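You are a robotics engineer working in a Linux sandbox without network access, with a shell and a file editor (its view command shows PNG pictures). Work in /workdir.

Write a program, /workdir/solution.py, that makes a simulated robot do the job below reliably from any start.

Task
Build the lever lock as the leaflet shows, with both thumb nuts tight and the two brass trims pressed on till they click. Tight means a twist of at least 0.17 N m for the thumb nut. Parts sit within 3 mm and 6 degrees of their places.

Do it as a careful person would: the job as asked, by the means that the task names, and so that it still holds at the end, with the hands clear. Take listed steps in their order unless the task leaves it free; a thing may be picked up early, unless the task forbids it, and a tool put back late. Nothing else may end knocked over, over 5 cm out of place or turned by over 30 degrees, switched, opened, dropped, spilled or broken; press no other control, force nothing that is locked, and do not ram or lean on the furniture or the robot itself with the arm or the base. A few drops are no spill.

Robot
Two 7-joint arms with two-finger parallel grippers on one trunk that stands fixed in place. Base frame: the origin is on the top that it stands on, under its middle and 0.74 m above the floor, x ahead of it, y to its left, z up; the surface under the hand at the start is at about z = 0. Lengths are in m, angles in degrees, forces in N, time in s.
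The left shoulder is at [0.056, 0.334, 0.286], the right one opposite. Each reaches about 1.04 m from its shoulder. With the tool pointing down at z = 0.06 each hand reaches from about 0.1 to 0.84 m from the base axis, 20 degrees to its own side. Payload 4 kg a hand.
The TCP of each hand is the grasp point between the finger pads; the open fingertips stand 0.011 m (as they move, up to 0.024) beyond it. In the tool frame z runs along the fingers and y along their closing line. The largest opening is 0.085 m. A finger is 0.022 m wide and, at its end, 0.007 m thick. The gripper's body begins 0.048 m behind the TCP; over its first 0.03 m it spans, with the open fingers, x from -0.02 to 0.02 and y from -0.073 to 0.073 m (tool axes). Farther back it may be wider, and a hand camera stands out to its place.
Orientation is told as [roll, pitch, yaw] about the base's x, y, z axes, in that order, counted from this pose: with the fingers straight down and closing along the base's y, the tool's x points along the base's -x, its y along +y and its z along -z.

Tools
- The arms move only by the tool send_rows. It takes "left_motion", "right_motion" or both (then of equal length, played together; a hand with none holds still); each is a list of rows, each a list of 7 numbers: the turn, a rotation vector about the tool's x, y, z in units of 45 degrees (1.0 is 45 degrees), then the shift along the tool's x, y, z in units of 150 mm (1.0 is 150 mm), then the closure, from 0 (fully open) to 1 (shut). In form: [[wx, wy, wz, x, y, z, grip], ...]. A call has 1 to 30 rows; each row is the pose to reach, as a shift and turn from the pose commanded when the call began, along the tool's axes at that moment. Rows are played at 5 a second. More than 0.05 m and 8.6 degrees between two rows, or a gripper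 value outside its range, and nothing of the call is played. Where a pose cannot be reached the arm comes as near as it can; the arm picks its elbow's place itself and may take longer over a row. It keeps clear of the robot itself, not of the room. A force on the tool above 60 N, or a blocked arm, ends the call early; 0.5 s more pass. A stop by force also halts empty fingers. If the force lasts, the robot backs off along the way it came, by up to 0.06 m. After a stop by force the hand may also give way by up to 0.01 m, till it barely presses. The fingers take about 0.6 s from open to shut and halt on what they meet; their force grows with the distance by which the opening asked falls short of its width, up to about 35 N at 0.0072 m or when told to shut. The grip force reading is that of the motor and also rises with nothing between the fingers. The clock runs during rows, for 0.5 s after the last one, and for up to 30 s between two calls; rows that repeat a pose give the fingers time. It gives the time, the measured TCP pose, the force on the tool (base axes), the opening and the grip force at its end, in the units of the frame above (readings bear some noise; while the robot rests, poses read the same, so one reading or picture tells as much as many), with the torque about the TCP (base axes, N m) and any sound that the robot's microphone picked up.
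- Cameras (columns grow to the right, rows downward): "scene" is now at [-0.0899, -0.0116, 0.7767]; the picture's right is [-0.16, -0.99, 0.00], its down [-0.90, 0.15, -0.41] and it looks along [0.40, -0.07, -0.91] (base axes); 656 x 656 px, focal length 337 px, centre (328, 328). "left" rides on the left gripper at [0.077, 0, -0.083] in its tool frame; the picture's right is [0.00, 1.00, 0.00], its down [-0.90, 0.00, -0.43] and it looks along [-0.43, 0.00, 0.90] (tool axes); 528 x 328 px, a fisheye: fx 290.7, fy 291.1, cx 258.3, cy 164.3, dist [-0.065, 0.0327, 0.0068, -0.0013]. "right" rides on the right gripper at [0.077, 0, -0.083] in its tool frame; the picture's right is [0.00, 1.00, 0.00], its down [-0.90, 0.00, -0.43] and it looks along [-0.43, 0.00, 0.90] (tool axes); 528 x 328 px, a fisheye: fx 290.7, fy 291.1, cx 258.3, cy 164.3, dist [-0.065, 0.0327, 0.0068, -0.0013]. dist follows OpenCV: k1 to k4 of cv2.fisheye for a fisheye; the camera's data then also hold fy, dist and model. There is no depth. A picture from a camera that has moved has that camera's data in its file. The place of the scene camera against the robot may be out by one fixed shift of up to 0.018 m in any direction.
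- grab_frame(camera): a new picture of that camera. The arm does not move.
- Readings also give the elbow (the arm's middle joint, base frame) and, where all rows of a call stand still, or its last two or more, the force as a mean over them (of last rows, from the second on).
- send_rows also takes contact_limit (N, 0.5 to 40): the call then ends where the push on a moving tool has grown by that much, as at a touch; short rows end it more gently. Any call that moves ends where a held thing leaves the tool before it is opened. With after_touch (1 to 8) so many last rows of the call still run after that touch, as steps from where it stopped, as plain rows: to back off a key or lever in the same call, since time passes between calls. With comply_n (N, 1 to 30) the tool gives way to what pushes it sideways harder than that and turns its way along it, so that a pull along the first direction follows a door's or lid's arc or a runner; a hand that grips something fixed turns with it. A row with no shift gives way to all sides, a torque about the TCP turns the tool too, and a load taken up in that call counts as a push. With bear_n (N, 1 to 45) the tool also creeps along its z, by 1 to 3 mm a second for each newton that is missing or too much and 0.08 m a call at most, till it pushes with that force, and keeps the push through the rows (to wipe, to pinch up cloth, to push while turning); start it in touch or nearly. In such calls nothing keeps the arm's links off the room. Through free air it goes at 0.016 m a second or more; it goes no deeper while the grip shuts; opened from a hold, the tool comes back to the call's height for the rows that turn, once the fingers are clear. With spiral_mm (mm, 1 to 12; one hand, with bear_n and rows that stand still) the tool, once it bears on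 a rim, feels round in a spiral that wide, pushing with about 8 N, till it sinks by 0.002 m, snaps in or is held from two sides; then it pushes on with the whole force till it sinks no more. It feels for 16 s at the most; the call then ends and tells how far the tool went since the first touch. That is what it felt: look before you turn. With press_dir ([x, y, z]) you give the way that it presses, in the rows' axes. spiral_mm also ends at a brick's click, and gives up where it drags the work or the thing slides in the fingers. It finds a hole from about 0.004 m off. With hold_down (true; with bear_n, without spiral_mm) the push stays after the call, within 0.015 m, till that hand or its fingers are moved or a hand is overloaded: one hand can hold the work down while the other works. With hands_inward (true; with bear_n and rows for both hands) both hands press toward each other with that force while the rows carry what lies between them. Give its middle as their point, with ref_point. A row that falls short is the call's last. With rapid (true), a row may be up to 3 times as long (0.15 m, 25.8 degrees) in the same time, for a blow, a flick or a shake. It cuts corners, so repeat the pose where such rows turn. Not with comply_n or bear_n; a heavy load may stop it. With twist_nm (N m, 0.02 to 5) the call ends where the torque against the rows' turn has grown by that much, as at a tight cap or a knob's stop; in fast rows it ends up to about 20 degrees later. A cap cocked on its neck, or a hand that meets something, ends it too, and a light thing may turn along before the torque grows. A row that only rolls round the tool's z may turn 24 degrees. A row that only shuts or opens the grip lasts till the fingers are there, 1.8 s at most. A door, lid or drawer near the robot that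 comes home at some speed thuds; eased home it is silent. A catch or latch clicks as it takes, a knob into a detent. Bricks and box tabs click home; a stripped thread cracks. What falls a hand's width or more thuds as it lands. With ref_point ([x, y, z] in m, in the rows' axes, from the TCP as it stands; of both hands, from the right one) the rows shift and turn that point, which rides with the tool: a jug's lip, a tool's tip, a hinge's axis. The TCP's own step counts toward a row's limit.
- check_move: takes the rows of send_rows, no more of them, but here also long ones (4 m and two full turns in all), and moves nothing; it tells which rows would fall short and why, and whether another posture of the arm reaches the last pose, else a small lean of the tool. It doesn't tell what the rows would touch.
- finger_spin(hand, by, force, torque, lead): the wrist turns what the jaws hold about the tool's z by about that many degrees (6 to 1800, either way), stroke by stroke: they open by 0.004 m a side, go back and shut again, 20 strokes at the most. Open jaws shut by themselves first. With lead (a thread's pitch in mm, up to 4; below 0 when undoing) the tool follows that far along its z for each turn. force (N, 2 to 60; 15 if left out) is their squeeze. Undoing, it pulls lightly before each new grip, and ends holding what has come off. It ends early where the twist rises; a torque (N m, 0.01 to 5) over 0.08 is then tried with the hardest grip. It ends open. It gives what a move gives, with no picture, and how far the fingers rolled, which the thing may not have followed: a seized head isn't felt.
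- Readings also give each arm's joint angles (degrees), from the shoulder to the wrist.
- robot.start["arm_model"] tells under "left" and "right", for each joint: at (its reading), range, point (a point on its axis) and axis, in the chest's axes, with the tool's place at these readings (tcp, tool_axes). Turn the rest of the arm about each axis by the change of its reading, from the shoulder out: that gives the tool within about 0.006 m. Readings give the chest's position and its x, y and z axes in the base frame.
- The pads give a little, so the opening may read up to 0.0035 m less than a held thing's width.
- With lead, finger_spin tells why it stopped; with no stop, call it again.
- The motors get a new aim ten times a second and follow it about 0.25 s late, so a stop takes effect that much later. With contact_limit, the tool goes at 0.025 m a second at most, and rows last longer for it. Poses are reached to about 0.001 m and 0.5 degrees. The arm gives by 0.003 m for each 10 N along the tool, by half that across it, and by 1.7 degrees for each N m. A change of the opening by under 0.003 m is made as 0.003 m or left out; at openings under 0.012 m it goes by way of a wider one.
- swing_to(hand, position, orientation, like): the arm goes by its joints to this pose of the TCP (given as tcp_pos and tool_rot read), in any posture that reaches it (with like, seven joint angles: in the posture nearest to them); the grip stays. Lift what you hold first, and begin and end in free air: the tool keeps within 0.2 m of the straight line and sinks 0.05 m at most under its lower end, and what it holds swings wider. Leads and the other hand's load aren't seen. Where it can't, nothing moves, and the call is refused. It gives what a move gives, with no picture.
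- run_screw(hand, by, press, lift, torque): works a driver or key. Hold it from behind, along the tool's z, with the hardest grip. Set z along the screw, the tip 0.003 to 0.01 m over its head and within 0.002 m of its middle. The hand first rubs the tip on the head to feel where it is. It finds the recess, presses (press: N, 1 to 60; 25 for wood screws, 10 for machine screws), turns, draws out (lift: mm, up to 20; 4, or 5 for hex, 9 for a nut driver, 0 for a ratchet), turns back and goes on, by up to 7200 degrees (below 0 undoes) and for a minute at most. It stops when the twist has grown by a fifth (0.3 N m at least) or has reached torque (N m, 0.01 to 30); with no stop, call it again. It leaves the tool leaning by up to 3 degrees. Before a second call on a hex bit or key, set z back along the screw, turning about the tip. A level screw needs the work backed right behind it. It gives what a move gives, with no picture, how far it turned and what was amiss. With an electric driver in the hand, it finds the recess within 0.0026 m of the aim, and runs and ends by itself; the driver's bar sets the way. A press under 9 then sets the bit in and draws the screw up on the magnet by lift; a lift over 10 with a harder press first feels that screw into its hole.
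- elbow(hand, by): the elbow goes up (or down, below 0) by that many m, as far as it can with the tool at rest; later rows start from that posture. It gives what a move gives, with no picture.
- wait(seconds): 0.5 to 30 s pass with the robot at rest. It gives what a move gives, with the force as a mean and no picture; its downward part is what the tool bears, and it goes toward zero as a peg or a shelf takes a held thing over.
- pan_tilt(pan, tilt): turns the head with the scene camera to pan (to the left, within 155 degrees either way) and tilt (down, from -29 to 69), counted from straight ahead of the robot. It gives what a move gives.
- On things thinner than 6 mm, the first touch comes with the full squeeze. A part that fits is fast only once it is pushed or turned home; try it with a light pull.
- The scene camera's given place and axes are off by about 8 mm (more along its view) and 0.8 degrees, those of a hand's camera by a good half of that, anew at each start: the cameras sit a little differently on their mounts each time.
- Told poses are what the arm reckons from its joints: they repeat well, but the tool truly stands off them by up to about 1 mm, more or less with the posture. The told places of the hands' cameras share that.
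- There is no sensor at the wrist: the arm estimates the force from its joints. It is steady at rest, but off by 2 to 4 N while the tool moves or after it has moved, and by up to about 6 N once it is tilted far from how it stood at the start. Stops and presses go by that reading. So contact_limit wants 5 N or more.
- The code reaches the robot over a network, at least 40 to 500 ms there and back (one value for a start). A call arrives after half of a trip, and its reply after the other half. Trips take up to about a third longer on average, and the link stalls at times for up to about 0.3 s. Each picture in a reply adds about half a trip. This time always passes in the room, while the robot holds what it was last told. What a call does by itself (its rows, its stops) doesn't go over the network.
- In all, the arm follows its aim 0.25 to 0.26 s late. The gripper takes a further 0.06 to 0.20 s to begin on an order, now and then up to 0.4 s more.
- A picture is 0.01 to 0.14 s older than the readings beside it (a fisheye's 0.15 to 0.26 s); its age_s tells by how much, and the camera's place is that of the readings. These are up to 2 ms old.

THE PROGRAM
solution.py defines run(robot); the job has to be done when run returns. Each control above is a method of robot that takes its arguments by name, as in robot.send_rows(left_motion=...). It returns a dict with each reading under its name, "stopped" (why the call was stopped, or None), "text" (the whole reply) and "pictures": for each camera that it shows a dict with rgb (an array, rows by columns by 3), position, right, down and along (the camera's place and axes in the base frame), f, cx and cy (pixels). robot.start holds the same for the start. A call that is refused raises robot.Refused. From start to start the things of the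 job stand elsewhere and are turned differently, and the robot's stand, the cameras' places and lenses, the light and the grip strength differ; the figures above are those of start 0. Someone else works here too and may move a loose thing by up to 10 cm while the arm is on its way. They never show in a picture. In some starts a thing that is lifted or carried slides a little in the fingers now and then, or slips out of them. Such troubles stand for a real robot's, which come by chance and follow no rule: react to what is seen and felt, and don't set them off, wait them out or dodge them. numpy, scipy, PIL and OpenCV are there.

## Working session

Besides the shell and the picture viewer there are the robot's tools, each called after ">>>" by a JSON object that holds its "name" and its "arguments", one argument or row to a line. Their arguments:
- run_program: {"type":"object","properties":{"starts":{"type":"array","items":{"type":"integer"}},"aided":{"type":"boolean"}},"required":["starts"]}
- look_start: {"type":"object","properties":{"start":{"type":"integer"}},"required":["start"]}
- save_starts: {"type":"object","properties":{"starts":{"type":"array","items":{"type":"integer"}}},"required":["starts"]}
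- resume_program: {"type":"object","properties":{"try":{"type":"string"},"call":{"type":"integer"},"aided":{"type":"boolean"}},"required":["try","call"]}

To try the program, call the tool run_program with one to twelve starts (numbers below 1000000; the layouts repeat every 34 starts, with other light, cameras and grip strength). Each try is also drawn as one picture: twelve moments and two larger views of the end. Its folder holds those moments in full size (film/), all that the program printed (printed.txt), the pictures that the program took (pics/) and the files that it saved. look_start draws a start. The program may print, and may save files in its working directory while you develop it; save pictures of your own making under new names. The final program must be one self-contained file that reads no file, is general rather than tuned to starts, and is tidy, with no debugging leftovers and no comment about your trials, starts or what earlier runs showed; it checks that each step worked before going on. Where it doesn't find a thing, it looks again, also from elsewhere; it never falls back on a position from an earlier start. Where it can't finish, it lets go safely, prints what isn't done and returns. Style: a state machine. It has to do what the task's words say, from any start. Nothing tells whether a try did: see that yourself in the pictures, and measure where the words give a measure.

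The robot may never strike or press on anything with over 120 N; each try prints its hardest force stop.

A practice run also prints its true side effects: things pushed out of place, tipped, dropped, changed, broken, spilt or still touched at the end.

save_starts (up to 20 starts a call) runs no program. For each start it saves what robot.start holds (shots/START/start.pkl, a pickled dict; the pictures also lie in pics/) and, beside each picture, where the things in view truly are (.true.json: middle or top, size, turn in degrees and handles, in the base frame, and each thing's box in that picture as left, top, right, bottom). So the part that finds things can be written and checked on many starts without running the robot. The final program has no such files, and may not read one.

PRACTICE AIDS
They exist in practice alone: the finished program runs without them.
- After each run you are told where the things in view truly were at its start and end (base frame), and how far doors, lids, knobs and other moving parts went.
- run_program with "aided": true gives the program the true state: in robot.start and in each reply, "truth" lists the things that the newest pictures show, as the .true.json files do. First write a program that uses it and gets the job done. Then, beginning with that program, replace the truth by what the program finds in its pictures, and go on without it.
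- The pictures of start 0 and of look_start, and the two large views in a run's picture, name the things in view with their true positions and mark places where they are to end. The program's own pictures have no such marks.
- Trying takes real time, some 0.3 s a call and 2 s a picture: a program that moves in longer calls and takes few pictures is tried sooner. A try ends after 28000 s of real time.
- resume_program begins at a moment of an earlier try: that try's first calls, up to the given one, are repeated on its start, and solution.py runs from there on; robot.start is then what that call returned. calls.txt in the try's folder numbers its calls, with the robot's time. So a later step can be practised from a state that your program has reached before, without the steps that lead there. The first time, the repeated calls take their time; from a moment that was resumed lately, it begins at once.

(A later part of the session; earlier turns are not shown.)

```bash
cd /workdir && cat src/10_geometry.py src/20_shapes.py src/25_parts.py
```

```text
import collections
import contextlib
import functools
import heapq
import itertools
import time

import cv2
import numpy as np
from scipy.ndimage import percentile_filter
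from scipy.optimize import least_squares
from scipy.spatial import Delaunay
from scipy.spatial.distance import cdist
from scipy.spatial.transform import Rotation

# ----------------------------------------------------------------------------------------------
# Poses (4 x 4 matrices; lengths in mm, angles in degrees)
# ----------------------------------------------------------------------------------------------

UP = np.array([0.0, 0.0, 1.0])
NO_LOAD = np.zeros((0, 4))


def shift(x=0.0, y=0.0, z=0.0):
    pose = np.eye(4)
    pose[:3, 3] = x, y, z
    return pose


def turn(x=0.0, y=0.0, z=0.0):
    """The pose that turns by this rotation vector."""
    pose = np.eye(4)
    pose[:3, :3] = cv2.Rodrigues(np.radians(np.array([x, y, z], float)))[0]
    return pose


def planar(x, y, z=0.0, yaw=0.0):
    return shift(x, y, z) @ turn(z=yaw)


def nudge(step):
    """The pose of six numbers: a shift, then a rotation vector."""
    return shift(*step[:3]) @ turn(*step[3:])


def inverse(pose):
    back = np.eye(4)
    back[:3, :3] = pose[:3, :3].T
    back[:3, 3] = -pose[:3, :3].T @ pose[:3, 3]
    return back


def apply(pose, points):
    return np.asarray(points, float) @ pose[:3, :3].T + pose[:3, 3]


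def rotation_vector(pose):
    return Rotation.from_matrix(pose[:3, :3]).as_rotvec(degrees=True)


def yaw_of(pose):
    return float(np.degrees(np.arctan2(pose[1, 0] - pose[0, 1], pose[0, 0] + pose[1, 1])))


def tilt_of(pose):
    return float(np.degrees(np.arccos(np.clip(pose[2, 2], -1, 1))))


def level(pose, z=0.0):
    return planar(*pose[:2, 3], z, yaw_of(pose))


def about(pose, yaw):
    """The motion that turns round the upright line through the pose."""
    return planar(*pose[:3, 3], yaw) @ shift(*-pose[:3, 3])


def apart(first, second):
    """The distance and the angle between two poses."""
    change = inverse(first) @ second
    return np.array([length(change[:3, 3]), length(rotation_vector(change))])


def grid(xs, ys, z):
    return np.array(list(itertools.product(xs, ys, [z])), float)


def wrap(angle, period=360.0):
    return (angle + period / 2) % period - period / 2


def length(vectors):
    return np.linalg.norm(vectors, axis=-1)


def unit(vectors):
    return vectors / (length(vectors)[..., None] + 1e-12)


# ----------------------------------------------------------------------------------------------
# Solids: their edges for fitting to pictures, their volume for hiding and for collisions
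# ----------------------------------------------------------------------------------------------

def arc(x, y, radius, start=0.0, end=360.0, radius_y=None):
    whole = end - start == 360
    count = max(3, int(abs(end - start) / 10) + (0 if whole else 1))
    angles = np.radians(np.linspace(start, end, count, endpoint=not whole))
    return np.c_[x + radius * np.cos(angles), y + (radius_y or radius) * np.sin(angles)]


def rectangle(x0, x1, y0, y1):
    return np.array([[x0, y0], [x1, y0], [x1, y1], [x0, y1]], float)


def rounded(x0, x1, y0, y1, radius):
    return np.r_[arc(x1 - radius, y1 - radius, radius, 0, 90), arc(x0 + radius, y1 - radius, radius, 90, 180),
                 arc(x0 + radius, y0 + radius, radius, 180, 270), arc(x1 - radius, y0 + radius, radius, 270, 360)]


def prism(outline, z0, z1, hole=False):
    """A solid is a stack of anticlockwise outlines, and whether it is cut away."""
    outline = np.asarray(outline, float)
    return [np.c_[outline, np.full(len(outline), z)] for z in (z0, z1)], hole


def block(x0, x1, y0, y1, z0, z1, hole=False):
    return prism(rectangle(x0, x1, y0, y1), z0, z1, hole)


def lathe(x, y, profile, hole=False):
    return [np.c_[arc(x, y, radius), np.full(36, z)] for radius, z in profile], hole


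def disc(x, y, radius, z0, z1, hole=False):
    return lathe(x, y, [(radius, z0), (radius, z1)], hole)


def rod(radius, y0, y1):
    """A round bar along y."""
    angles = np.radians(np.arange(-75, 76, 30))
    return [np.c_[rectangle(-x, x, y0, y1), np.full(4, z)] for x, z in radius * np.c_[np.cos(angles), np.sin(angles)]], False


class Shape:
    CELL = 0.5

    def __init__(self, *solids, spacing=1.2, pose=np.eye(4), opaque=None):
        """The solids are drawn in axes of their own, which `pose` puts into the shape's.

        Of a see-through shape, only `opaque` hides anything."""
        self.solids, self.drawn, self.opaque = solids, inverse(pose), opaque
        parts = [self._edges(rings, hole, spacing) for rings, hole in solids]
        points, tangents, faces = (np.concatenate(a) for a in zip(*parts))
        self.low, self.high = points.min(0), points.max(0)
        self.points, self.tangents, self.faces = apply(pose, points), tangents @ pose[:3, :3].T, faces @ pose[:3, :3].T
        self.crease = np.sum(faces[:, 0] * faces[:, 1], 1) < 0.8
        self._grid = None

    @staticmethod
    def _edges(rings, hole, spacing):
        """Points along all edges, with the edge's direction and its two faces' normals."""
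        rings = np.array(rings)
        ahead = np.roll(rings, -1, 1)
        sides = unit(np.cross(ahead[1:] - rings[:-1], rings[1:] - ahead[:-1]))
        sides *= -1 if hole else 1
        caps = np.broadcast_to(UP, (1, *rings.shape[1:]))
        bands = np.concatenate([-caps, sides, caps])
        start = np.concatenate([rings, rings[:-1]]).reshape(-1, 3)
        end = np.concatenate([ahead, rings[1:]]).reshape(-1, 3)
        faces = np.stack([np.concatenate([bands[:-1], sides]).reshape(-1, 3),
                          np.concatenate([bands[1:], np.roll(sides, 1, 1)]).reshape(-1, 3)], 1)
        counts = np.maximum(1, np.round(length(end - start) / spacing + 0.013)).astype(int)
        edge = np.repeat(np.arange(len(counts)), counts)
        share = (np.arange(len(edge)) - (np.cumsum(counts) - counts)[edge] + 0.5) / counts[edge]
        return start[edge] + (end - start)[edge] * share[:, None], unit(end - start)[edge], faces[edge]

    @property
    def grid(self):
        """Occupied cells, indexed z, y, x, with a free border."""
        if self._grid is None:
            size = np.ceil((self.high - self.low) / self.CELL).astype(int) + 5
            grid = np.zeros(size[::-1], np.uint8)
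            for rings, hole in self.solids:
                heights = [ring[0, 2] for ring in rings]
                for layer in range(size[2]):
                    z = self.low[2] + (layer - 2) * self.CELL
                    if heights[0] <= z <= heights[-1]:
                        at = np.interp(z, heights, np.arange(len(rings)))
                        k = min(int(at), len(rings) - 2)
                        ring = rings[k] + (rings[k + 1] - rings[k]) * (at - k)
                        cells = ((ring[:, :2] - self.low[:2]) / self.CELL + 2) * 16
                        cv2.fillPoly(grid[layer], [np.round(cells).astype(np.int32)], int(not hole), shift=4)
            cross = cv2.getStructuringElement(cv2.MORPH_CROSS, (3, 3))
            self._grid = np.array([cv2.erode(layer, cross) for layer in grid], bool)
        return self._grid

    def contains(self, points):
        return self._contains(apply(self.drawn, points))

    def _contains(self, points):
        grid = self.grid
        cells = ((points - self.low) / self.CELL + 2.5).astype(int)
        cells = np.clip(cells, 0, np.array(grid.shape[::-1]) - 1)
        return grid[cells[..., 2], cells[..., 1], cells[..., 0]]

    def hides(self, points, eye):
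        """Which points (own axes) this shape hides from the eye."""
        if self.opaque:
            return self.opaque.hides(points, eye)
        points, eye = apply(self.drawn, points), apply(self.drawn, eye)
        way = unit(eye - points)
        with np.errstate(divide="ignore", invalid="ignore"):
            a, b = (self.low - points) / way, (self.high - points) / way
        near = np.maximum(np.nanmax(np.minimum(a, b), 1), 0.9)
        far = np.minimum(np.nanmin(np.maximum(a, b), 1), length(eye - points))
        hidden = np.zeros(len(points), bool)
        hit = np.flatnonzero(near < far)
        if len(hit):
            steps = near[hit, None] + (far - near)[hit, None] * np.linspace(0, 1, 32) ** 1.5
            hidden[hit] = self._contains(points[hit, None] + way[hit, None] * steps[..., None]).any(1)
        return hidden

    def visible(self, eye):
        """Indices of the edge points that show from the eye, and which of them are outlines."""
        facing = np.einsum("nkj,nj->nk", self.faces, eye - self.points) > 0
        outline = facing[:, 0] != facing[:, 1]
        index = np.flatnonzero(outline | (self.crease & facing[:, 0]))
        index = index[~self.hides(self.points[index], eye)]
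        return index, outline[index]


class Assembly:
    """Shapes, each in a pose of its own, that are fitted to a picture as one."""

    def __init__(self, members):
        self.members = members
        self.points = np.concatenate([apply(pose, shape.points) for shape, pose in members])
        self.tangents = np.concatenate([shape.tangents @ pose[:3, :3].T for shape, pose in members])

    def hides(self, points, eye):
        return hidden_by(self.members, points, eye)

    def visible(self, eye):
        found, first = [], 0
        for rank, (shape, pose) in enumerate(self.members):
            index, outline = shape.visible(apply(inverse(pose), eye))
            shown = ~hidden_by(self.members[:rank] + self.members[rank + 1:], self.points[first + index], eye)
            found.append((first + index[shown], outline[shown]))
            first += len(shape.points)
        return tuple(np.concatenate(column) for column in zip(*found))


class Relief:
    """The heights of the things within `half` of a spot, each widened by a margin."""

    CELLS = 600

    def __init__(self, centre, things, half=150):
        self.corner, self.cell = centre[:2] - half, 2 * half / self.CELLS
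        outlines = []
        for shape, pose in things:
            pose = pose @ inverse(shape.drawn)
            for rings, hole in shape.solids:
                rings = apply(pose, rings)
                for band in () if hole else zip(rings, rings[1:]):
                    cells = np.round((np.array(band)[..., :2] - self.corner) / self.cell * 16).astype(np.int32)
                    flat = cells if abs(pose[2, 2]) > 0.99 else [cv2.convexHull(cells.reshape(-1, 2))]
                    outlines += [(np.array(band)[..., 2].max(), outline) for outline in flat]
        self.maps = {0: np.zeros((self.CELLS, self.CELLS), np.float32)}
        for height, outline in sorted(outlines, key=lambda item: item[0]):
            cv2.fillPoly(self.maps[0], [outline], float(height), shift=4)

    def headroom(self, points, margin=0):
        """How far the points could sink before one of them meets something."""
        if margin not in self.maps:
            side = 2 * round(margin / self.cell) + 1
            self.maps[margin] = cv2.dilate(self.maps[0], cv2.getStructuringElement(cv2.MORPH_ELLIPSE, (side, side)))
        cells = np.clip(((points[..., :2] - self.corner) / self.cell + 0.5).astype(int), 0, self.CELLS - 1)
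        return (points[..., 2] - self.maps[margin][cells[..., 1], cells[..., 0]]).min(-1)


def hidden_by(things, points, eye):
    hidden = np.zeros(len(points), bool)
    for shape, pose in things:
        back = inverse(pose)
        hidden[~hidden] = shape.hides(apply(back, points[~hidden]), apply(back, eye))
    return hidden


# ----------------------------------------------------------------------------------------------
# The gripper, in the tool's axes
# ----------------------------------------------------------------------------------------------

WIDE = 85.2
DOWN = turn(y=180)
CAMERA_MOUNT = shift(77, 0, -83) @ turn(y=-25.5) @ turn(z=90)


def tip_depth(opening):
    """How far the fingertips stand beyond the TCP; they swing on links 57.5 mm long."""
    return np.sqrt(57.5 ** 2 - (opening / 2 - 5.7) ** 2) - 33.3


def finger_poses(tool, opening):
    return [tool @ turn(z=side) @ shift(0, opening / 2, tip_depth(opening)) for side in (0, 180)]


# One finger, from the middle of its pad's end, a little larger than life: what it may hide.
FINGER = Shape(block(-12, 12, -0.8, 8.5, -39, 1), block(-9, 9, 8, 14.5, -42, -4),
               block(-21, 21, -8, 35, -62, -37), spacing=5)


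# The same finger and the rest of the hand as they are: what they may touch.
FINGER_BODY = Shape(block(-11, 11, 0, 3.7, -38, 0), block(-11, 11, 3.7, 7.5, -38, 0),
                    block(-7.5, 7.5, 7.5, 13.5, -40, -6), block(-19.5, 19.5, -4, 33, -60, -40), spacing=3)
HAND_BODY = Shape(block(-20, 20, -45, 45, -60, -49), block(-20, 20, -8, 8, -60, -49), disc(0, 0, 38, -133, -70),
                  block(30, 99, -14, 14, -115, -83), block(-56, -30, -17, 17, -121, -83),
                  block(30, 84, -46, 46, -175, -132), spacing=8)


@functools.cache
def hand_points(*openings):
    """Points on the hand, with its fingers at each of these openings."""
    fingers = [apply(pose, FINGER_BODY.points) for opening in openings for pose in finger_poses(np.eye(4), opening)]
    return np.concatenate([HAND_BODY.points, *fingers])


@functools.cache
def hand_corners(opening):
    """The forward corners of the blocks of hand and fingers."""
    finger, body = (np.concatenate([rings[1] for rings, _ in shape.solids if len(rings[1]) == 4])
                    for shape in (FINGER_BODY, HAND_BODY))
    return np.concatenate([body, *(apply(pose, finger) for pose in finger_poses(np.eye(4), opening))])


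def open_pads():
    """The rubber and metal layers of both pads with the gripper wide open."""
    half = np.array([(9.45, -28.15), (11, -26.6), (11, 7.6), (7.8, 10.8)])
    outline = np.r_[half, half[::-1] * (-1, 1)]
    layers = [(42.8, 44.45), (44.45, 49.4), (-44.45, -42.8), (-49.4, -44.45)]
    return Shape(*(prism(outline, *layer) for layer in layers), spacing=0.8, pose=turn(x=90))


PADS = open_pads()
PAD_ROOTS = Shape(block(-13, 8, -55, 55, -36, -26), spacing=5)


# ----------------------------------------------------------------------------------------------
# The lock's case. Its axes: x along the long side, y from the keyhole's wall toward the latch.
# ----------------------------------------------------------------------------------------------

FLOOR, RIM, STUD_TOP, PLATE = 22.5, 46.8, 60.3, 3.9
PIVOT, SPINDLE, KEYHOLE = (-8, -8), (28, -8), (-22, -34)
STUDS = (-56, -40), (60, 12)


def pin(x, y, radius, top):
    return lathe(x, y, [(radius, FLOOR), (radius, top - 1.5), (radius - 1, top)])


def ring(x, y, inner, outer, z0, z1):
    return disc(x, y, outer, z0, z1), disc(x, y, inner, z0, z1, hole=True)


def keyhole(radius, slot, reach):
    start = np.degrees(np.arcsin(slot / radius))
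    return np.r_[arc(0, 0, radius, start - 90, 270 - start), [(-slot, -reach), (slot, -reach)]]


CASE = Shape(
    prism(rounded(-86, 86, -74, 74, 3), 0.6, 17.8),
    block(-80, 80, -60, 60, 17.8, FLOOR),
    prism([(-80, -60), (80, -60), (80, -38.1), (76.15, -38.1), (76.15, -56.15), (-76.15, -56.15),
           (-76.15, -22.9), (-80, -22.9)], FLOOR, RIM),
    prism([(80, -26), (80, 60), (-80, 60), (-80, 46), (-76.15, 46), (-76.15, 56.15), (76.15, 56.15),
           (76.15, -26)], FLOOR, RIM),
    block(-80, -76.15, 7, 24.1, FLOOR, RIM),
    *ring(*SPINDLE, 11.4, 14.5, FLOOR, 25.5), *ring(*KEYHOLE, 9.35, 12.3, FLOOR, 25.1),
    block(-23.45, -20.55, -43.3, -39.05, FLOOR, 25.1),
    pin(*PIVOT, 3.45, 47), pin(14.35, 6.8, 2, 34), pin(26.05, 12, 2, 34),
    *(pin(x, y, 3.05, STUD_TOP) for x, y in STUDS),
    block(-35.8, -26.2, 39.8, 45, FLOOR, 30.5), block(-35.8, -26.2, 25.2, 30.3, FLOOR, 30.5),
    block(15.2, 21.3, 39.9, 45.8, FLOOR, 30.6), block(30.7, 33.4, 29.2, 40.8, FLOOR, 25.7),
    block(66.8, 76.15, 27.2, 42.8, FLOOR, 35.4),
    *(block(x - 2.2, x + 2.2, y - 1.3, y + 1.3, FLOOR, 28) for x in (37.5, 62.6) for y in (26.7, 43.5)),
    *(disc(x, y, 3.35, 17.8, 19.3) for x in (-76.45, 76.45) for y in (-67.2, 67.2)),
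    disc(30, -44.1, 3.35, FLOOR, 23.7), disc(-66.2, 15.9, 3.35, FLOOR, 23.7),
    spacing=1.5)
CASE_OUTLINE = Shape(block(-86, 86, -74, 74, 0, 17.8), block(-80, 80, -60, 60, 17.8, RIM),
                     block(-76, 76, -56, 56, FLOOR, RIM, hole=True), spacing=5)


# ----------------------------------------------------------------------------------------------
# The kit's parts, each in axes of its own with z up as it sits in the lock
# ----------------------------------------------------------------------------------------------

class Kind:
    """A kind of part.

    `twins` are the turns that leave the part looking the same; `rests` are its attitudes on the bench, the
    usual one first; `drop` is how far over its seat it is let go, where the fingers cannot follow it down;
    if it meets something more than `slack` above that, it has not gone in."""

    def __init__(self, name, colour, shape, grips, turns=1, flip=None, rests=(), drop=0.0, slack=1.5):
        self.name, self.colour, self.shape, self.grips, self.turns = name, colour, shape, grips, turns
        self.drop, self.slack = drop, slack
        self.middle = (shape.points.min(0) + shape.points.max(0)) / 2
        self.radius = float(length(shape.points - self.middle).max())
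        self.twins = [turn(z=360 / turns * k) for k in range(turns)]
        if flip:
            over = shift(z=self.middle[2]) @ turn(*flip) @ shift(z=-self.middle[2])
            self.twins += [over @ twin for twin in self.twins]
        self.rests = [self.resting(attitude) for attitude in (np.eye(4), *rests)]

    def resting(self, attitude):
        """The pose in this attitude with the middle over the origin and the lowest point at z = 0."""
        x, y, _ = apply(attitude, self.middle)
        return shift(-x, -y, -apply(attitude, self.shape.points)[:, 2].min()) @ attitude


# A point that the pads must cover, how far past it they may reach, their closing direction and the part's width there.
Grip = collections.namedtuple("Grip", "point depth yaw width cost", defaults=[0.0])


def lever(name, notch, gate):
    outline = np.r_[[(-50.9, 12.9), (-50.9, -12.9), (-25, -12.9), (-19, notch), (-9, notch), (-3.5, -12.9), (0, -12.9)],
                    arc(0, 0, 12, -70, 70), [(0, 12.9)]]
    window = [(-40, -4.3), (-32, -4.3), (-32, gate - 2), (-25, gate - 2), (-25, -4.3), (-17, -4.3),
              (-17, 4.3), (-25, 4.3), (-25, gate + 2), (-32, gate + 2), (-32, 4.3), (-40, 4.3)]
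    shape = Shape(prism(outline, 0, LEVER), disc(0, 0, 3.95, 0, LEVER, hole=True), prism(window, 0, LEVER, hole=True))
    return Kind(f"{name} lever", name, shape, [Grip((-36, 0, LEVER), 7, 90, 26)], rests=[turn(x=180)], drop=2.5, slack=1.2)


LEVER = 4.0
ROUND = 24
ON_SIDE = [turn(x=90), turn(x=-90)]
LEVERS = [lever("red", -11.2, 1.4), lever("blue", -8.1, -2.05), lever("yellow", -10.1, 0.4),
          lever("green", -11.8, 2.25), lever("purple", -8.8, -0.75)]
SPRING = Kind(
    "spring", "coil", Shape(disc(0, 0, 6.4, -16, 16), pose=shift(z=6.4) @ turn(y=90)),
    [Grip((x, 0, 6.4), 5.6, 90, 12.8, abs(x) / 8) for x in (0, 2, -2, 10, -10)] + [Grip((0, 0, 6.4), 5.4, 0, 32, 3)],
    turns=2, drop=3, slack=2.5)
LATCH = Kind(
    "latch bolt", "brass",
    Shape(prism([(-63.4, 9.9), (-51.1, -9.9), (-30.4, -9.9), (-30.4, 9.9)], 0, 17.9),
          block(-30.4, 53.9, -3.9, 3.9, 0, 15.8), block(53.9, 61.9, -17.7, 9.8, 0, 15.8)),
    [Grip((x, 0, 15.8), 13.8, 90, 8, abs(x + 4) / 20) for x in (-6, 8, 22)] + [Grip((-40, 0, 17.9), 15, 90, 19.8, 4)],
    rests=[turn(x=180)])
SNIB = Kind(
    "snib", "orange",
    Shape(block(-16.8, -2.7, -8.9, 8.9, 0, 20), block(-2.7, 2.7, -5, 5, 0, 20), block(2.7, 11.1, -10.8, 10.8, 0, 20)),
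    [Grip((-2.85, 0, 20), 16, 0, 28), Grip((6, 0, 20), 16, 90, 21.6, 3)], flip=(180, 0, 0), rests=ON_SIDE)
FOLLOWER = Kind(
    "follower", "black",
    Shape(disc(0, 0, 10.9, 0, 22), block(-4.5, 4.5, -4.5, 4.5, 0, 22, hole=True),
          prism(apply(turn(z=114), np.c_[rectangle(10.3, 31, -3.45, 3.45), np.zeros(4)])[:, :2], 6.4, 16.2)),
    [Grip((0, 0, 22), 16, yaw, 21.8, abs(yaw - 24) / 40) for yaw in (24, 4, 44, -16, 64)],
    rests=[turn(x=180)])
DEAD_BOLT = Kind(
    "dead bolt", "steel",
    Shape(block(-87, -54, -13.9, 13.9, 0, 17.6), block(-54, 12.2, -12, 12, 0, 3.8), disc(0, 0, 3.85, 0, 3.8, hole=True),
          block(-37.9, -33.2, -2.8, 2.8, 3.8, 24.8)),
    [Grip((x, 0, 17.6), 14.6, 90, 28, cost) for x, cost in ((-56, 0), (-70, 1), (-85, 2))]
    + [Grip((-35.5, 0, 24.8), 12, yaw, 5, 4) for yaw in (0, 90)])
SLEEVE = Kind(
    "sleeve", "white", Shape(*ring(0, 0, 3.5, 7.15, 0, 24.7)),
    [Grip((0, 0, 24.7), 16.7, 90, 14.3), Grip((0, 0, 16), 5, 90, 14.3, 1.5)],
    turns=ROUND, flip=(180, 0, 0), rests=[turn(y=90)], drop=10, slack=4)
BARREL = Kind(
    "key barrel", "brass",
    Shape(prism(np.r_[arc(0, 0, 8.9, -75.4, 255.4), arc(0, 0, 4, 235.8, -55.8)], 0, 22)),
    [Grip((0, 0, 22), 16, yaw, 17.8, abs(yaw) / 40) for yaw in (0, 20, -20, 40, -40)],
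    flip=(0, 180, 0))
HANDLE = block(-36, 5.2, 5.2, 19, PLATE, 16.5)
COVER = Kind(
    "clear plate", None,
    Shape(block(-79.4, 79.4, -59.4, 59.4, 0, PLATE), block(-76.4, 76.4, -56.4, 56.4, PLATE - 0.01, PLATE, hole=True),
          HANDLE, *ring(*SPINDLE, 17.4, 19.7, PLATE, 4.5),
          prism(arc(-22, -38.1, 14.5, radius_y=19.55), PLATE, 4.5),
          prism(arc(-22, -38.1, 12.55, radius_y=17.6), PLATE, 4.5, hole=True),
          disc(*SPINDLE, 6.85, PLATE - 0.01, PLATE, hole=True),
          *(disc(x, y, 3.46, PLATE - 0.01, PLATE, hole=True) for x, y in STUDS), spacing=2, opaque=Shape(HANDLE)),
    [Grip((-6, 12.1, 16.5), 11.5, 90, 13.8), Grip((-15.4, 12.1, 16.5), 11.5, 0, 41.2, 2)])
NUT = Kind(
    "thumb nut", "brass", Shape(disc(0, 0, 7, 0, 3), disc(0, 0, 11.6, 3, 13), disc(0, 0, 3.2, 0, 13, hole=True)),
    [Grip((0, 0, 13), 10.5, 90, 23.4)], turns=ROUND, slack=9)
ROUND_TRIM = Kind(
    "round trim", "brass", Shape(*ring(0, 0, 6.8, 16.4, 0, 7.7)), [Grip((0, 0, 7.7), 6.7, 90, 33)], turns=ROUND, slack=3)
OVAL_TRIM = Kind(
    "oval trim", "brass",
    Shape(prism(arc(0, -4.05, 12, radius_y=17), 0, 7.7), prism(keyhole(4.45, 2.8, 13.9), 0, 7.7, hole=True)),
    [Grip((0, -4.05, 7.7), 6.7, 0, 24), Grip((0, -4.05, 7.7), 6.7, 90, 34, 3)], slack=3)
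KEY = Kind(
    "key", "steel",
    Shape(prism(arc(0, 59.1, 15.8, radius_y=12.7), -2.4, 2.4), prism(arc(0, 61.7, 8, radius_y=5.7), -2.4, 2.4, hole=True),
          rod(3.4, 0, 46.6), prism([(-3.4, 4.6), (-3.4, 18.6), (-12.3, 18.6), (-12.3, 14.5), (-10.3, 14), (-10.3, 12), (-13.3, 11.5),
                                    (-13.3, 9), (-11.5, 8.5), (-11.5, 4.6)], -1.6, 1.6), pose=turn(z=90) @ turn(x=90)),
    [Grip((0, 0, 54), 6, 0, 4.8), Grip((0, 0, 59.1), 5, 90, 31.6, 3)], rests=[turn(y=90), turn(y=-90)], slack=4)
KNOB_SPINDLE = Shape(block(-3.5, 3.5, -3.5, 3.5, 0, 34.6), spacing=0.6)
KNOB_HEAD = Shape(lathe(0, 0, [(10, 34.6), (10, 37.5), (6.3, 39), (6.3, 46.8), (13.5, 49.8), (17.2, 53.8), (18.1, 58.8),
                               (17, 63.8), (14, 66.8), (9, 68)]))
KNOB = Kind(
    "knob", "white", Shape(*KNOB_SPINDLE.solids, *KNOB_HEAD.solids),
    [Grip((0, 0, 58.8), 8.8, yaw, 36, abs(yaw - 45) / 60) for yaw in range(0, 90, 15)] + [Grip((0, 0, 22), 5, 90, 7, 2)],
    turns=4, rests=[turn(y=76), turn(y=180)], slack=4)

TRIMS = [OVAL_TRIM, ROUND_TRIM]
PITCH = 1.0
TIGHT = 0.2

BOARD = 8.0
LEVER_BOARD = Kind(
    "lever board", None,
    Shape(block(-137, 137, -50, 50, 0, BOARD),
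          *(block(x - 28, x + 28, y - 8, y + 8, BOARD, 16) for x, y in ((-94, -28), (0, -28), (94, -28), (-94, 28), (0, 28))),
          *(disc(x, y, 1.8, BOARD, 14) for x in (82, 106) for y in (20, 36)), spacing=4), [])
KEY_BOARD = Kind(
    "key board", None,
    Shape(block(-30, 91, -83, 28, 0, BOARD), block(-14, 14, -17.5, 14.5, BOARD, 33),
          block(47, 75, -14, 14, BOARD, 33), block(57, 65, -4, 4, BOARD, 33, hole=True),
          disc(0, -61, 2.8, BOARD, 18), disc(61, -61, 2.8, BOARD, 18), spacing=2.5), [])
BOARDS = [LEVER_BOARD, KEY_BOARD]
KEY_STAND = shift(0, 1, BOARD)


# ----------------------------------------------------------------------------------------------
# The leaflet: the parts in their order, with their places in the case's axes
# ----------------------------------------------------------------------------------------------

LID = RIM + PLATE
STEPS = [
    (SPRING, planar(50.1, 35, FLOOR)),
    (LATCH, planar(-32, 35, FLOOR)),
    (SNIB, planar(78, -32, FLOOR)),
    (FOLLOWER, planar(*SPINDLE, FLOOR)),
    (DEAD_BOLT, planar(*PIVOT, FLOOR)),
    *((kind, planar(*PIVOT, FLOOR + 3.8 + LEVER * layer)) for layer, kind in enumerate(LEVERS)),
    *((SLEEVE, planar(*stud, FLOOR)) for stud in STUDS),
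    (BARREL, planar(*KEYHOLE, FLOOR)),
    (COVER, planar(0, 0, RIM)),
    *((NUT, planar(*stud, LID)) for stud in STUDS),
    (OVAL_TRIM, planar(*KEYHOLE, LID)),
    (ROUND_TRIM, planar(*SPINDLE, LID)),
    (KEY, planar(*KEYHOLE, FLOOR)),
    (KNOB, planar(*SPINDLE, FLOOR + 3)),
]
```

```bash
cd /workdir && cat src/30_pictures.py
```

```text
# ----------------------------------------------------------------------------------------------
# Pictures, and fitting shapes to their edges
# ----------------------------------------------------------------------------------------------

GAMMA = 2.2

# For each colour: the hue's middle and half-width, where saturation and brightness fade in and out,
# and the contrast with its surroundings that a thing of this colour shows.
COLOURS = {
    "brass": (57, 23, (0.04, 0.09, 2, 3), (25, 50, 300, 301), 0.22),
    "orange": (11, 11, (0.25, 0.38, 2, 3), (70, 110, 300, 301), 0.3),
    "red": (1, 12, (0.5, 0.65, 2, 3), (50, 80, 300, 301), 0.1),
    "blue": (212, 14, (0.55, 0.72, 2, 3), (70, 100, 300, 301), 0.1),
    "yellow": (47, 11, (0.45, 0.65, 2, 3), (70, 110, 300, 301), 0.1),
    "green": (145, 22, (0.4, 0.6, 2, 3), (45, 70, 300, 301), 0.1),
    "purple": (280, 25, (0.3, 0.5, 2, 3), (45, 70, 300, 301), 0.1),
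    "white": (0, 360, (-1, 0, 0.2, 0.33), (70, 110, 300, 301), 0.25),
    "steel": (0, 360, (-1, 0, 0.2, 0.36), (40, 70, 300, 301), 0.25),
    "black": (0, 360, (-1, 0, 2, 3), (-1, 0, 70, 110), 0.3),
    "coil": (0, 360, (-1, 0, 0.25, 0.42), (40, 70, 300, 301), 0.18),
}


class Picture:
    """One frame with its camera; `pose` is the camera's place as far as it is known."""

    def __init__(self, data, camera, tool=None, opening=WIDE):
        self.camera, self.tool, self.opening = camera, tool, opening
        self.fingers = [] if tool is None else [(FINGER, pose) for pose in finger_poses(tool, opening)]
        self.rgb = np.asarray(data["rgb"])
        self.image = self.rgb.astype(np.float32)
        self.focal = np.array([data["f"], data.get("fy", data["f"])], float)
        self.centre = np.array([data["cx"], data["cy"]], float)
        self.fisheye = np.array(data["dist"], float) if data.get("model") == "fisheye" else None
        axes = np.array([data["right"], data["down"], data["along"]], float).T
        self.told = shift(*np.array(data["position"], float) * 1000)
        self.told[:3, :3] = Rotation.from_matrix(axes).as_matrix()
        self.pose = self.told.copy()
        self.balls, self.tints = NO_LOAD, {}

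    @property
    def eye(self):
        return self.pose[:3, 3]

    @property
    def grain(self):
        """How many mm of the bench under the camera a pixel spans."""
        return self.eye[2] / self.focal[0]

    def _bend(self, angle):
        k, square = self.fisheye, angle * angle
        return 1 + square * (k[0] + square * (k[1] + square * (k[2] + square * k[3])))

    def pixels(self, local):
        """Pixels of points given in the camera's axes."""
        if self.fisheye is None:
            return local[..., :2] / np.maximum(local[..., 2:], 1e-3) * self.focal + self.centre
        off = length(local[..., :2]) + 1e-9
        angle = np.minimum(np.arctan2(off, local[..., 2]), 1.5)
        return local[..., :2] * (angle * self._bend(angle) / off)[..., None] * self.focal + self.centre

    def project(self, points):
        return self.pixels(apply(inverse(self.pose), points))

    def inside(self, pixels, border=2):
        size = np.array(self.rgb.shape[1::-1])
        return np.all((pixels >= border) & (pixels <= size - 1 - border), -1)

    def sample(self, pixels):
        flat = pixels.reshape(-1, pixels.shape[-2], 2).astype(np.float32)
        colours = cv2.remap(self.image, flat, None, cv2.INTER_LINEAR, borderMode=cv2.BORDER_REPLICATE)
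        return colours.reshape(*pixels.shape[:-1], 3)

    def visible(self, shape, pose, others=()):
        """Indices of the shape's edge points in plain sight, and which of them are outlines."""
        index, outline = shape.visible(apply(inverse(pose), self.eye))
        shown = self.shows(apply(pose, shape.points[index]), others)
        return index[shown], outline[shown]

    def shows(self, points, others=()):
        """Which points are in the picture and hidden neither by the fingers nor by the other shapes."""
        shown = self.inside(self.project(points), 3)
        shown[shown] = ~hidden_by((*self.fingers, *others), points[shown], self.eye)
        return shown

    def normals(self, points, tangents):
        pixels = self.project(points)
        along = unit(self.project(points + 0.1 * tangents) - pixels)
        return pixels, np.c_[along[:, 1], -along[:, 0]]

    def edges_near(self, pixels, normals, reach):
        """For each pixel, the signed distance to the likeliest edge across it, and its strength."""
        half = int(2 * (2 * reach + 1.5))
        steps = np.arange(-half, half + 1) / 2
        line = pixels[:, None] + normals[:, None] * steps[:, None]
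        side = np.c_[-normals[:, 1], normals[:, 0]][:, None]
        colours = (self.sample(line) + self.sample(line + side) + self.sample(line - side)) / 3
        light = 255 * (colours / 255) ** GAMMA
        slope = light[:, 2:] - light[:, :-2] + 0.5 * np.pad(light[:, 4:] - light[:, :-4], ((0, 0), (1, 1), (0, 0)))
        strength = length(slope) / 2
        before, here, after = strength[:, :-2], strength[:, 1:-1], strength[:, 2:]
        level = colours[:, 2:-2].max(2) + 10
        plain = here * np.sqrt(128 / (level + 20)) / (GAMMA * (level / 255) ** (GAMMA - 1))
        steps = steps[2:-2]
        worth = np.where((here >= before) & (here > after), plain, 0) * np.exp(-0.5 * (steps / reach) ** 2)
        pick = np.arange(len(pixels)), worth.argmax(1)
        a, b, c = before[pick], here[pick], after[pick]
        offset = steps[pick[1]] + 0.25 * (a - c) / np.minimum(a - 2 * b + c, -1e-6)
        return offset, np.where(worth[pick] > 0, plain[pick], 0)

    def edge_field(self):
        """Each pixel's edge direction as a doubled angle, of length 0 (flat) to 1 (a clear edge)."""
        smooth = cv2.GaussianBlur(self.image, (0, 0), 0.6)
        gx, gy = (cv2.Sobel(smooth, cv2.CV_32F, *order, scale=0.125) for order in ((1, 0), (0, 1)))
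        xx, yy, xy = (gx * gx).sum(2), (gy * gy).sum(2), (gx * gy).sum(2)
        faint = 0.3 * (smooth.max(2) + 30)
        return np.dstack([xx - yy, 2 * xy]) / (xx + yy + faint)[..., None]

    def tint(self, colour):
        """For each pixel, from 0 to 1, how well it fits a small thing of this colour."""
        if colour and colour not in self.tints:
            image = self._wires[0] if colour == "coil" else self._smooth
            hue, saturation, value = cv2.split(cv2.cvtColor(image, cv2.COLOR_RGB2HSV))
            middle, width, vivid, bright, stands_out = COLOURS[colour]
            wood = hue[(hue > 15) & (hue < 38) & (saturation > 0.25)]
            if colour == "brass":
                middle += (np.median(wood) if len(wood) > 0.03 * hue.size else 25) - 29
            tint = np.clip(0.5 + (width - np.abs(wrap(hue - middle))) / 5, 0, 1)
            tint *= np.interp(saturation, vivid, (0, 1, 1, 0)) * np.interp(value, bright, (0, 1, 1, 0))
            contrast = np.interp((self._darkness if colour == "black" else self._contrast) / stands_out, (0.5, 1), (0, 1))
            if colour == "coil":
                contrast = np.maximum(self._wires[1], np.interp(self.grain, (0.7, 1), (0, 0.7)) * contrast)
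            self.tints[colour] = (tint * contrast).astype(np.float32)
        return self.tints.get(colour)

    def _smooth(self):
        return cv2.GaussianBlur(self.image, (0, 0), 0.7)

    def _contrast(self):
        """How much each pixel differs from the most similar ground near it."""
        ground = np.log(cv2.medianBlur(self.rgb, 2 * min(int(38 / self.grain), 70) + 1) + np.float32(15))
        own, reach = np.log(self._smooth + 15), int(14 / self.grain)
        return np.min([length(own - np.roll(ground, step, (0, 1))) for step in itertools.product((-reach, reach), repeat=2)], 0)

    def _darkness(self):
        """How much darker each pixel is than the darker ground near it."""
        light = self._smooth.mean(2) + 15
        ground = percentile_filter(light[::8, ::8], 25, min(int(11 / self.grain), 20))
        return np.log(cv2.resize(ground, light.shape[::-1]) / light)

    def _wires(self):
        """The colour of fine bright lines, and from 0 to 1 how clearly they alternate with dark ones."""
        reach = int(2.2 / self.grain + 0.9)
        kernel = cv2.getStructuringElement(cv2.MORPH_ELLIPSE, (2 * reach + 1, 2 * reach + 1))
        bright, dark = (cv2.morphologyEx(self.image, way, kernel) for way in (cv2.MORPH_CLOSE, cv2.MORPH_OPEN))
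        above, below = (cv2.GaussianBlur(a.mean(2), (0, 0), 0.6 * reach) for a in (bright - self.image, self.image - dark))
        return bright, np.interp(np.minimum(above, below) / (self.image.mean(2) + 60), (0.018, 0.035), (0, 1))

    def levelled(self):
        """The picture as a coarser camera at the same place would take it looking straight down."""
        grain, half = 2.5, 160
        level = Picture({"rgb": np.zeros((2 * half, 2 * half, 3), np.uint8), "f": self.eye[2] / grain, "cx": half, "cy": half,
                         "right": (1, 0, 0), "down": (0, -1, 0), "along": -UP, "position": self.eye / 1000}, self.camera)
        pixels = self.project(level.on_plane(np.dstack(np.mgrid[:2 * half, :2 * half][::-1]).astype(float), 0))
        level.image = self.sample(pixels)
        level.edge_field *= self.inside(pixels, 4)[..., None]
        return level

    def silhouette(self, shape, pose, corner=(0, 0), size=None):
        """A mask of the shape, in the whole picture or in a window of it."""
        mask = np.zeros(self.rgb.shape[:2] if size is None else size[::-1], np.uint8)
        for rings, hole in shape.solids:
            rings = np.round((self.project(apply(pose @ inverse(shape.drawn), rings)) - corner) * 16).astype(np.int32)
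            if hole:
                cv2.fillPoly(mask, [rings[-1]], 0, shift=4)
                continue
            ahead = np.roll(rings, -1, 1)
            for polygon in (*rings, *np.stack([rings[:-1], ahead[:-1], ahead[1:], rings[1:]], 2).reshape(-1, 4, 2)):
                cv2.fillPoly(mask, [polygon], 1, shift=4)
        return mask

    def on_plane(self, pixels, z):
        """Where the rays through these pixels meet the level plane at height z."""
        rays = np.concatenate([(pixels - self.centre) / self.focal, np.ones_like(pixels[..., :1])], -1)
        if self.fisheye is not None:
            angle = bent = length(rays[..., :2]) + 1e-9
            for _ in range(6):
                angle = bent / self._bend(angle)
            rays[..., 2] = bent / np.tan(angle)
        rays = rays @ self.pose[:3, :3].T
        return self.eye + rays * ((z - self.eye[2]) / np.minimum(rays[..., 2], -1e-3))[..., None]


def edge_equations(picture, shape, pose, frame, index, reach):
    """Normal equations for the small motion, in `frame`, that lays the shape's edges on the picture's."""
    points = apply(pose, shape.points[index])
    pixels, normals = picture.normals(points, shape.tangents[index] @ pose[:3, :3].T)
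    offset, strength = picture.edges_near(pixels, normals, reach)
    weight = np.clip(strength / 15, 0, 1) ** 2 / (1 + (offset / (0.4 * reach)) ** 2) ** 2
    pull = np.sum((picture.project(points + 0.01 * frame[:3, :3].T[:, None]) - pixels) * normals, 2).T / 0.01
    slopes = np.c_[pull, np.radians(np.cross(apply(inverse(frame), points), pull))]
    weight *= min(1.0, 150 / len(index)) / (0.5 * reach) ** 2
    return slopes.T @ (slopes * weight[:, None]), slopes.T @ (weight * offset)


def fit(pictures, shape, pose, spread, frame=None, others=(), reaches=(3, 2, 1.4, 1, 1)):
    """Fits the pose to the pictures' edges; it may stray by about `spread` along and round the axes of `frame`."""
    frame = shift(*pose[:3, 3]) if frame is None else frame
    prior = np.diag(1 / np.maximum(spread, 1e-3) ** 2)
    held, total = inverse(frame) @ pose, np.zeros(6)
    for count, reach in enumerate(reaches):
        if count % 3 == 0:
            shown = [picture.visible(shape, pose, others)[0] for picture in pictures]
        matrix, pull = prior.copy(), -prior @ total
        for picture, index in zip(pictures, shown):
            if len(index) > 5:
                more, harder = edge_equations(picture, shape, pose, frame @ shift(*total[:3]), index, reach)
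                matrix, pull = matrix + more, pull + harder
        total += np.linalg.solve(matrix, pull)
        pose = frame @ nudge(total) @ held
    return pose


def agreement(picture, shape, pose, others=()):
    """The share of the shape's visible edges that the picture bears out; 0 if too few are in sight."""
    index, outline = picture.visible(shape, pose, others)
    if len(index) < 12:
        return 0.0
    pixels, normals = picture.normals(apply(pose, shape.points[index]), shape.tangents[index] @ pose[:3, :3].T)
    offset, strength = picture.edges_near(pixels, normals, 1.0)
    good = np.clip(strength / 12, 0, 1) * np.exp(-0.5 * (offset / 0.7) ** 2)
    return float(np.average(good, weights=np.where(outline, 1.0, 0.4)))


def doubled(normals):
    return np.c_[normals[:, 0] ** 2 - normals[:, 1] ** 2, 2 * normals[:, 0] * normals[:, 1]]


def match(picture, shape, poses, radius, tint=None):
    """Slides the shape in each pose over the picture, by up to `radius` mm; gives scores and poses, best first.

    `tint` tells for each pixel, from 0 to 1, how well it fits the shape's colour."""
    layers = picture.edge_field if tint is None else np.dstack([picture.edge_field, tint])
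    found = []
    for pose in poses:
        eye = apply(inverse(pose), picture.eye)
        index, outline = shape.visible(eye)
        pixels, normals = picture.normals(apply(pose, shape.points[index]), shape.tangents[index] @ pose[:3, :3].T)
        middle = apply(pose, shape.points.mean(0))
        scale = picture.focal[0] / length(middle - picture.eye)
        slide, rim = int(radius * scale) + 1, max(2, int(2.5 * scale))
        corner = np.floor(pixels.min(0)).astype(int) - rim - 1
        size = np.ceil(pixels.max(0)).astype(int) - corner + rim + 2
        if size.max() > 2 * layers.shape[1]:
            continue
        weights = np.where(outline, 1.0, 0.4)
        template = np.zeros((size[1], size[0], layers.shape[2]), np.float32)
        cells = np.round(pixels - corner).astype(int)
        np.add.at(template[..., :2], (cells[:, 1], cells[:, 0]), doubled(normals) * (weights / weights.sum())[:, None])
        if tint is not None:
            body = picture.silhouette(shape, pose, corner, size)
            around = cv2.dilate(body, np.ones((2 * rim + 1, 2 * rim + 1), np.uint8)) - body
            template[..., 2] = 0.7 * body / body.sum() - 0.5 * around / around.sum()
        origin = np.float32([[1, 0, slide - corner[0]], [0, 1, slide - corner[1]]])
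        window = cv2.warpAffine(layers, origin, tuple(map(int, size + 2 * slide)), flags=cv2.INTER_NEAREST)
        _, score, _, best = cv2.minMaxLoc(cv2.matchTemplate(window, template, cv2.TM_CCORR))
        moved = picture.on_plane(picture.project(middle) + best - slide, middle[2])
        found.append((score, shift(*(moved - middle)) @ pose))
    return sorted(found, key=lambda item: -item[0])


def slides(picture, shape, pose, frame):
    """The likeliest poses of a held thing that may have slid along the pads and turned between them."""
    index, outline = picture.visible(shape, pose)
    if len(index) < 12:
        return []
    index, outline = (column[::len(index) // 200 + 1] for column in (index, outline))
    steps = np.arange(-12, 13) * 0.75
    shifts = np.array(list(itertools.product(steps, [0], steps)))
    found = []
    for angle in range(-24, 25, 3):
        turned = frame @ turn(y=angle) @ inverse(frame) @ pose
        points = apply(turned, shape.points[index])
        _, normals = picture.normals(points, shape.tangents[index] @ turned[:3, :3].T)
        pixels = picture.project(points + (shifts @ frame[:3, :3].T)[:, None]).astype(np.float32)
        field = cv2.remap(picture.edge_field, pixels, None, cv2.INTER_LINEAR)
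        scores = np.average(np.sum(field * doubled(normals), 2), 1, np.where(outline, 1.0, 0.4))
        found.append((scores.max(), shift(*frame[:3, :3] @ shifts[scores.argmax()]) @ turned))
    return [pose for _, pose in sorted(found, key=lambda item: -item[0])[:3]]


def measure_mount(frames, guess=None):
    """The hand camera's place in the tool's axes, from frames that show the wide open pads; and the fit's worth."""
    pictures = [Picture(frame, "hand") for frame in frames]
    camera = DOWN @ CAMERA_MOUNT
    for picture in pictures:
        picture.pose = camera
    if guess is None:
        grid = itertools.product((-6, -2, 2, 6), (-6, -2, 2, 6), range(-15, 16, 2))
        starts = [tool for _, tool in match(pictures[0], PADS, [shift(*camera[:3, :3] @ p) @ DOWN for p in grid], 3)[:5]]
    else:
        starts = [camera @ inverse(guess)]
    fits = []
    for tool in starts:
        roots = [(PAD_ROOTS, tool)]
        tool = fit(pictures, PADS, tool, [5, 5, 5, 1, 1, 1], others=roots, reaches=(3, 2, 2, 1.4, 1, 1, 1, 1, 1))
        fits.append((np.mean([agreement(picture, PADS, tool, roots) for picture in pictures]), tool))
    worth, tool = max(fits, key=lambda item: item[0])
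    return inverse(tool) @ camera, worth
```

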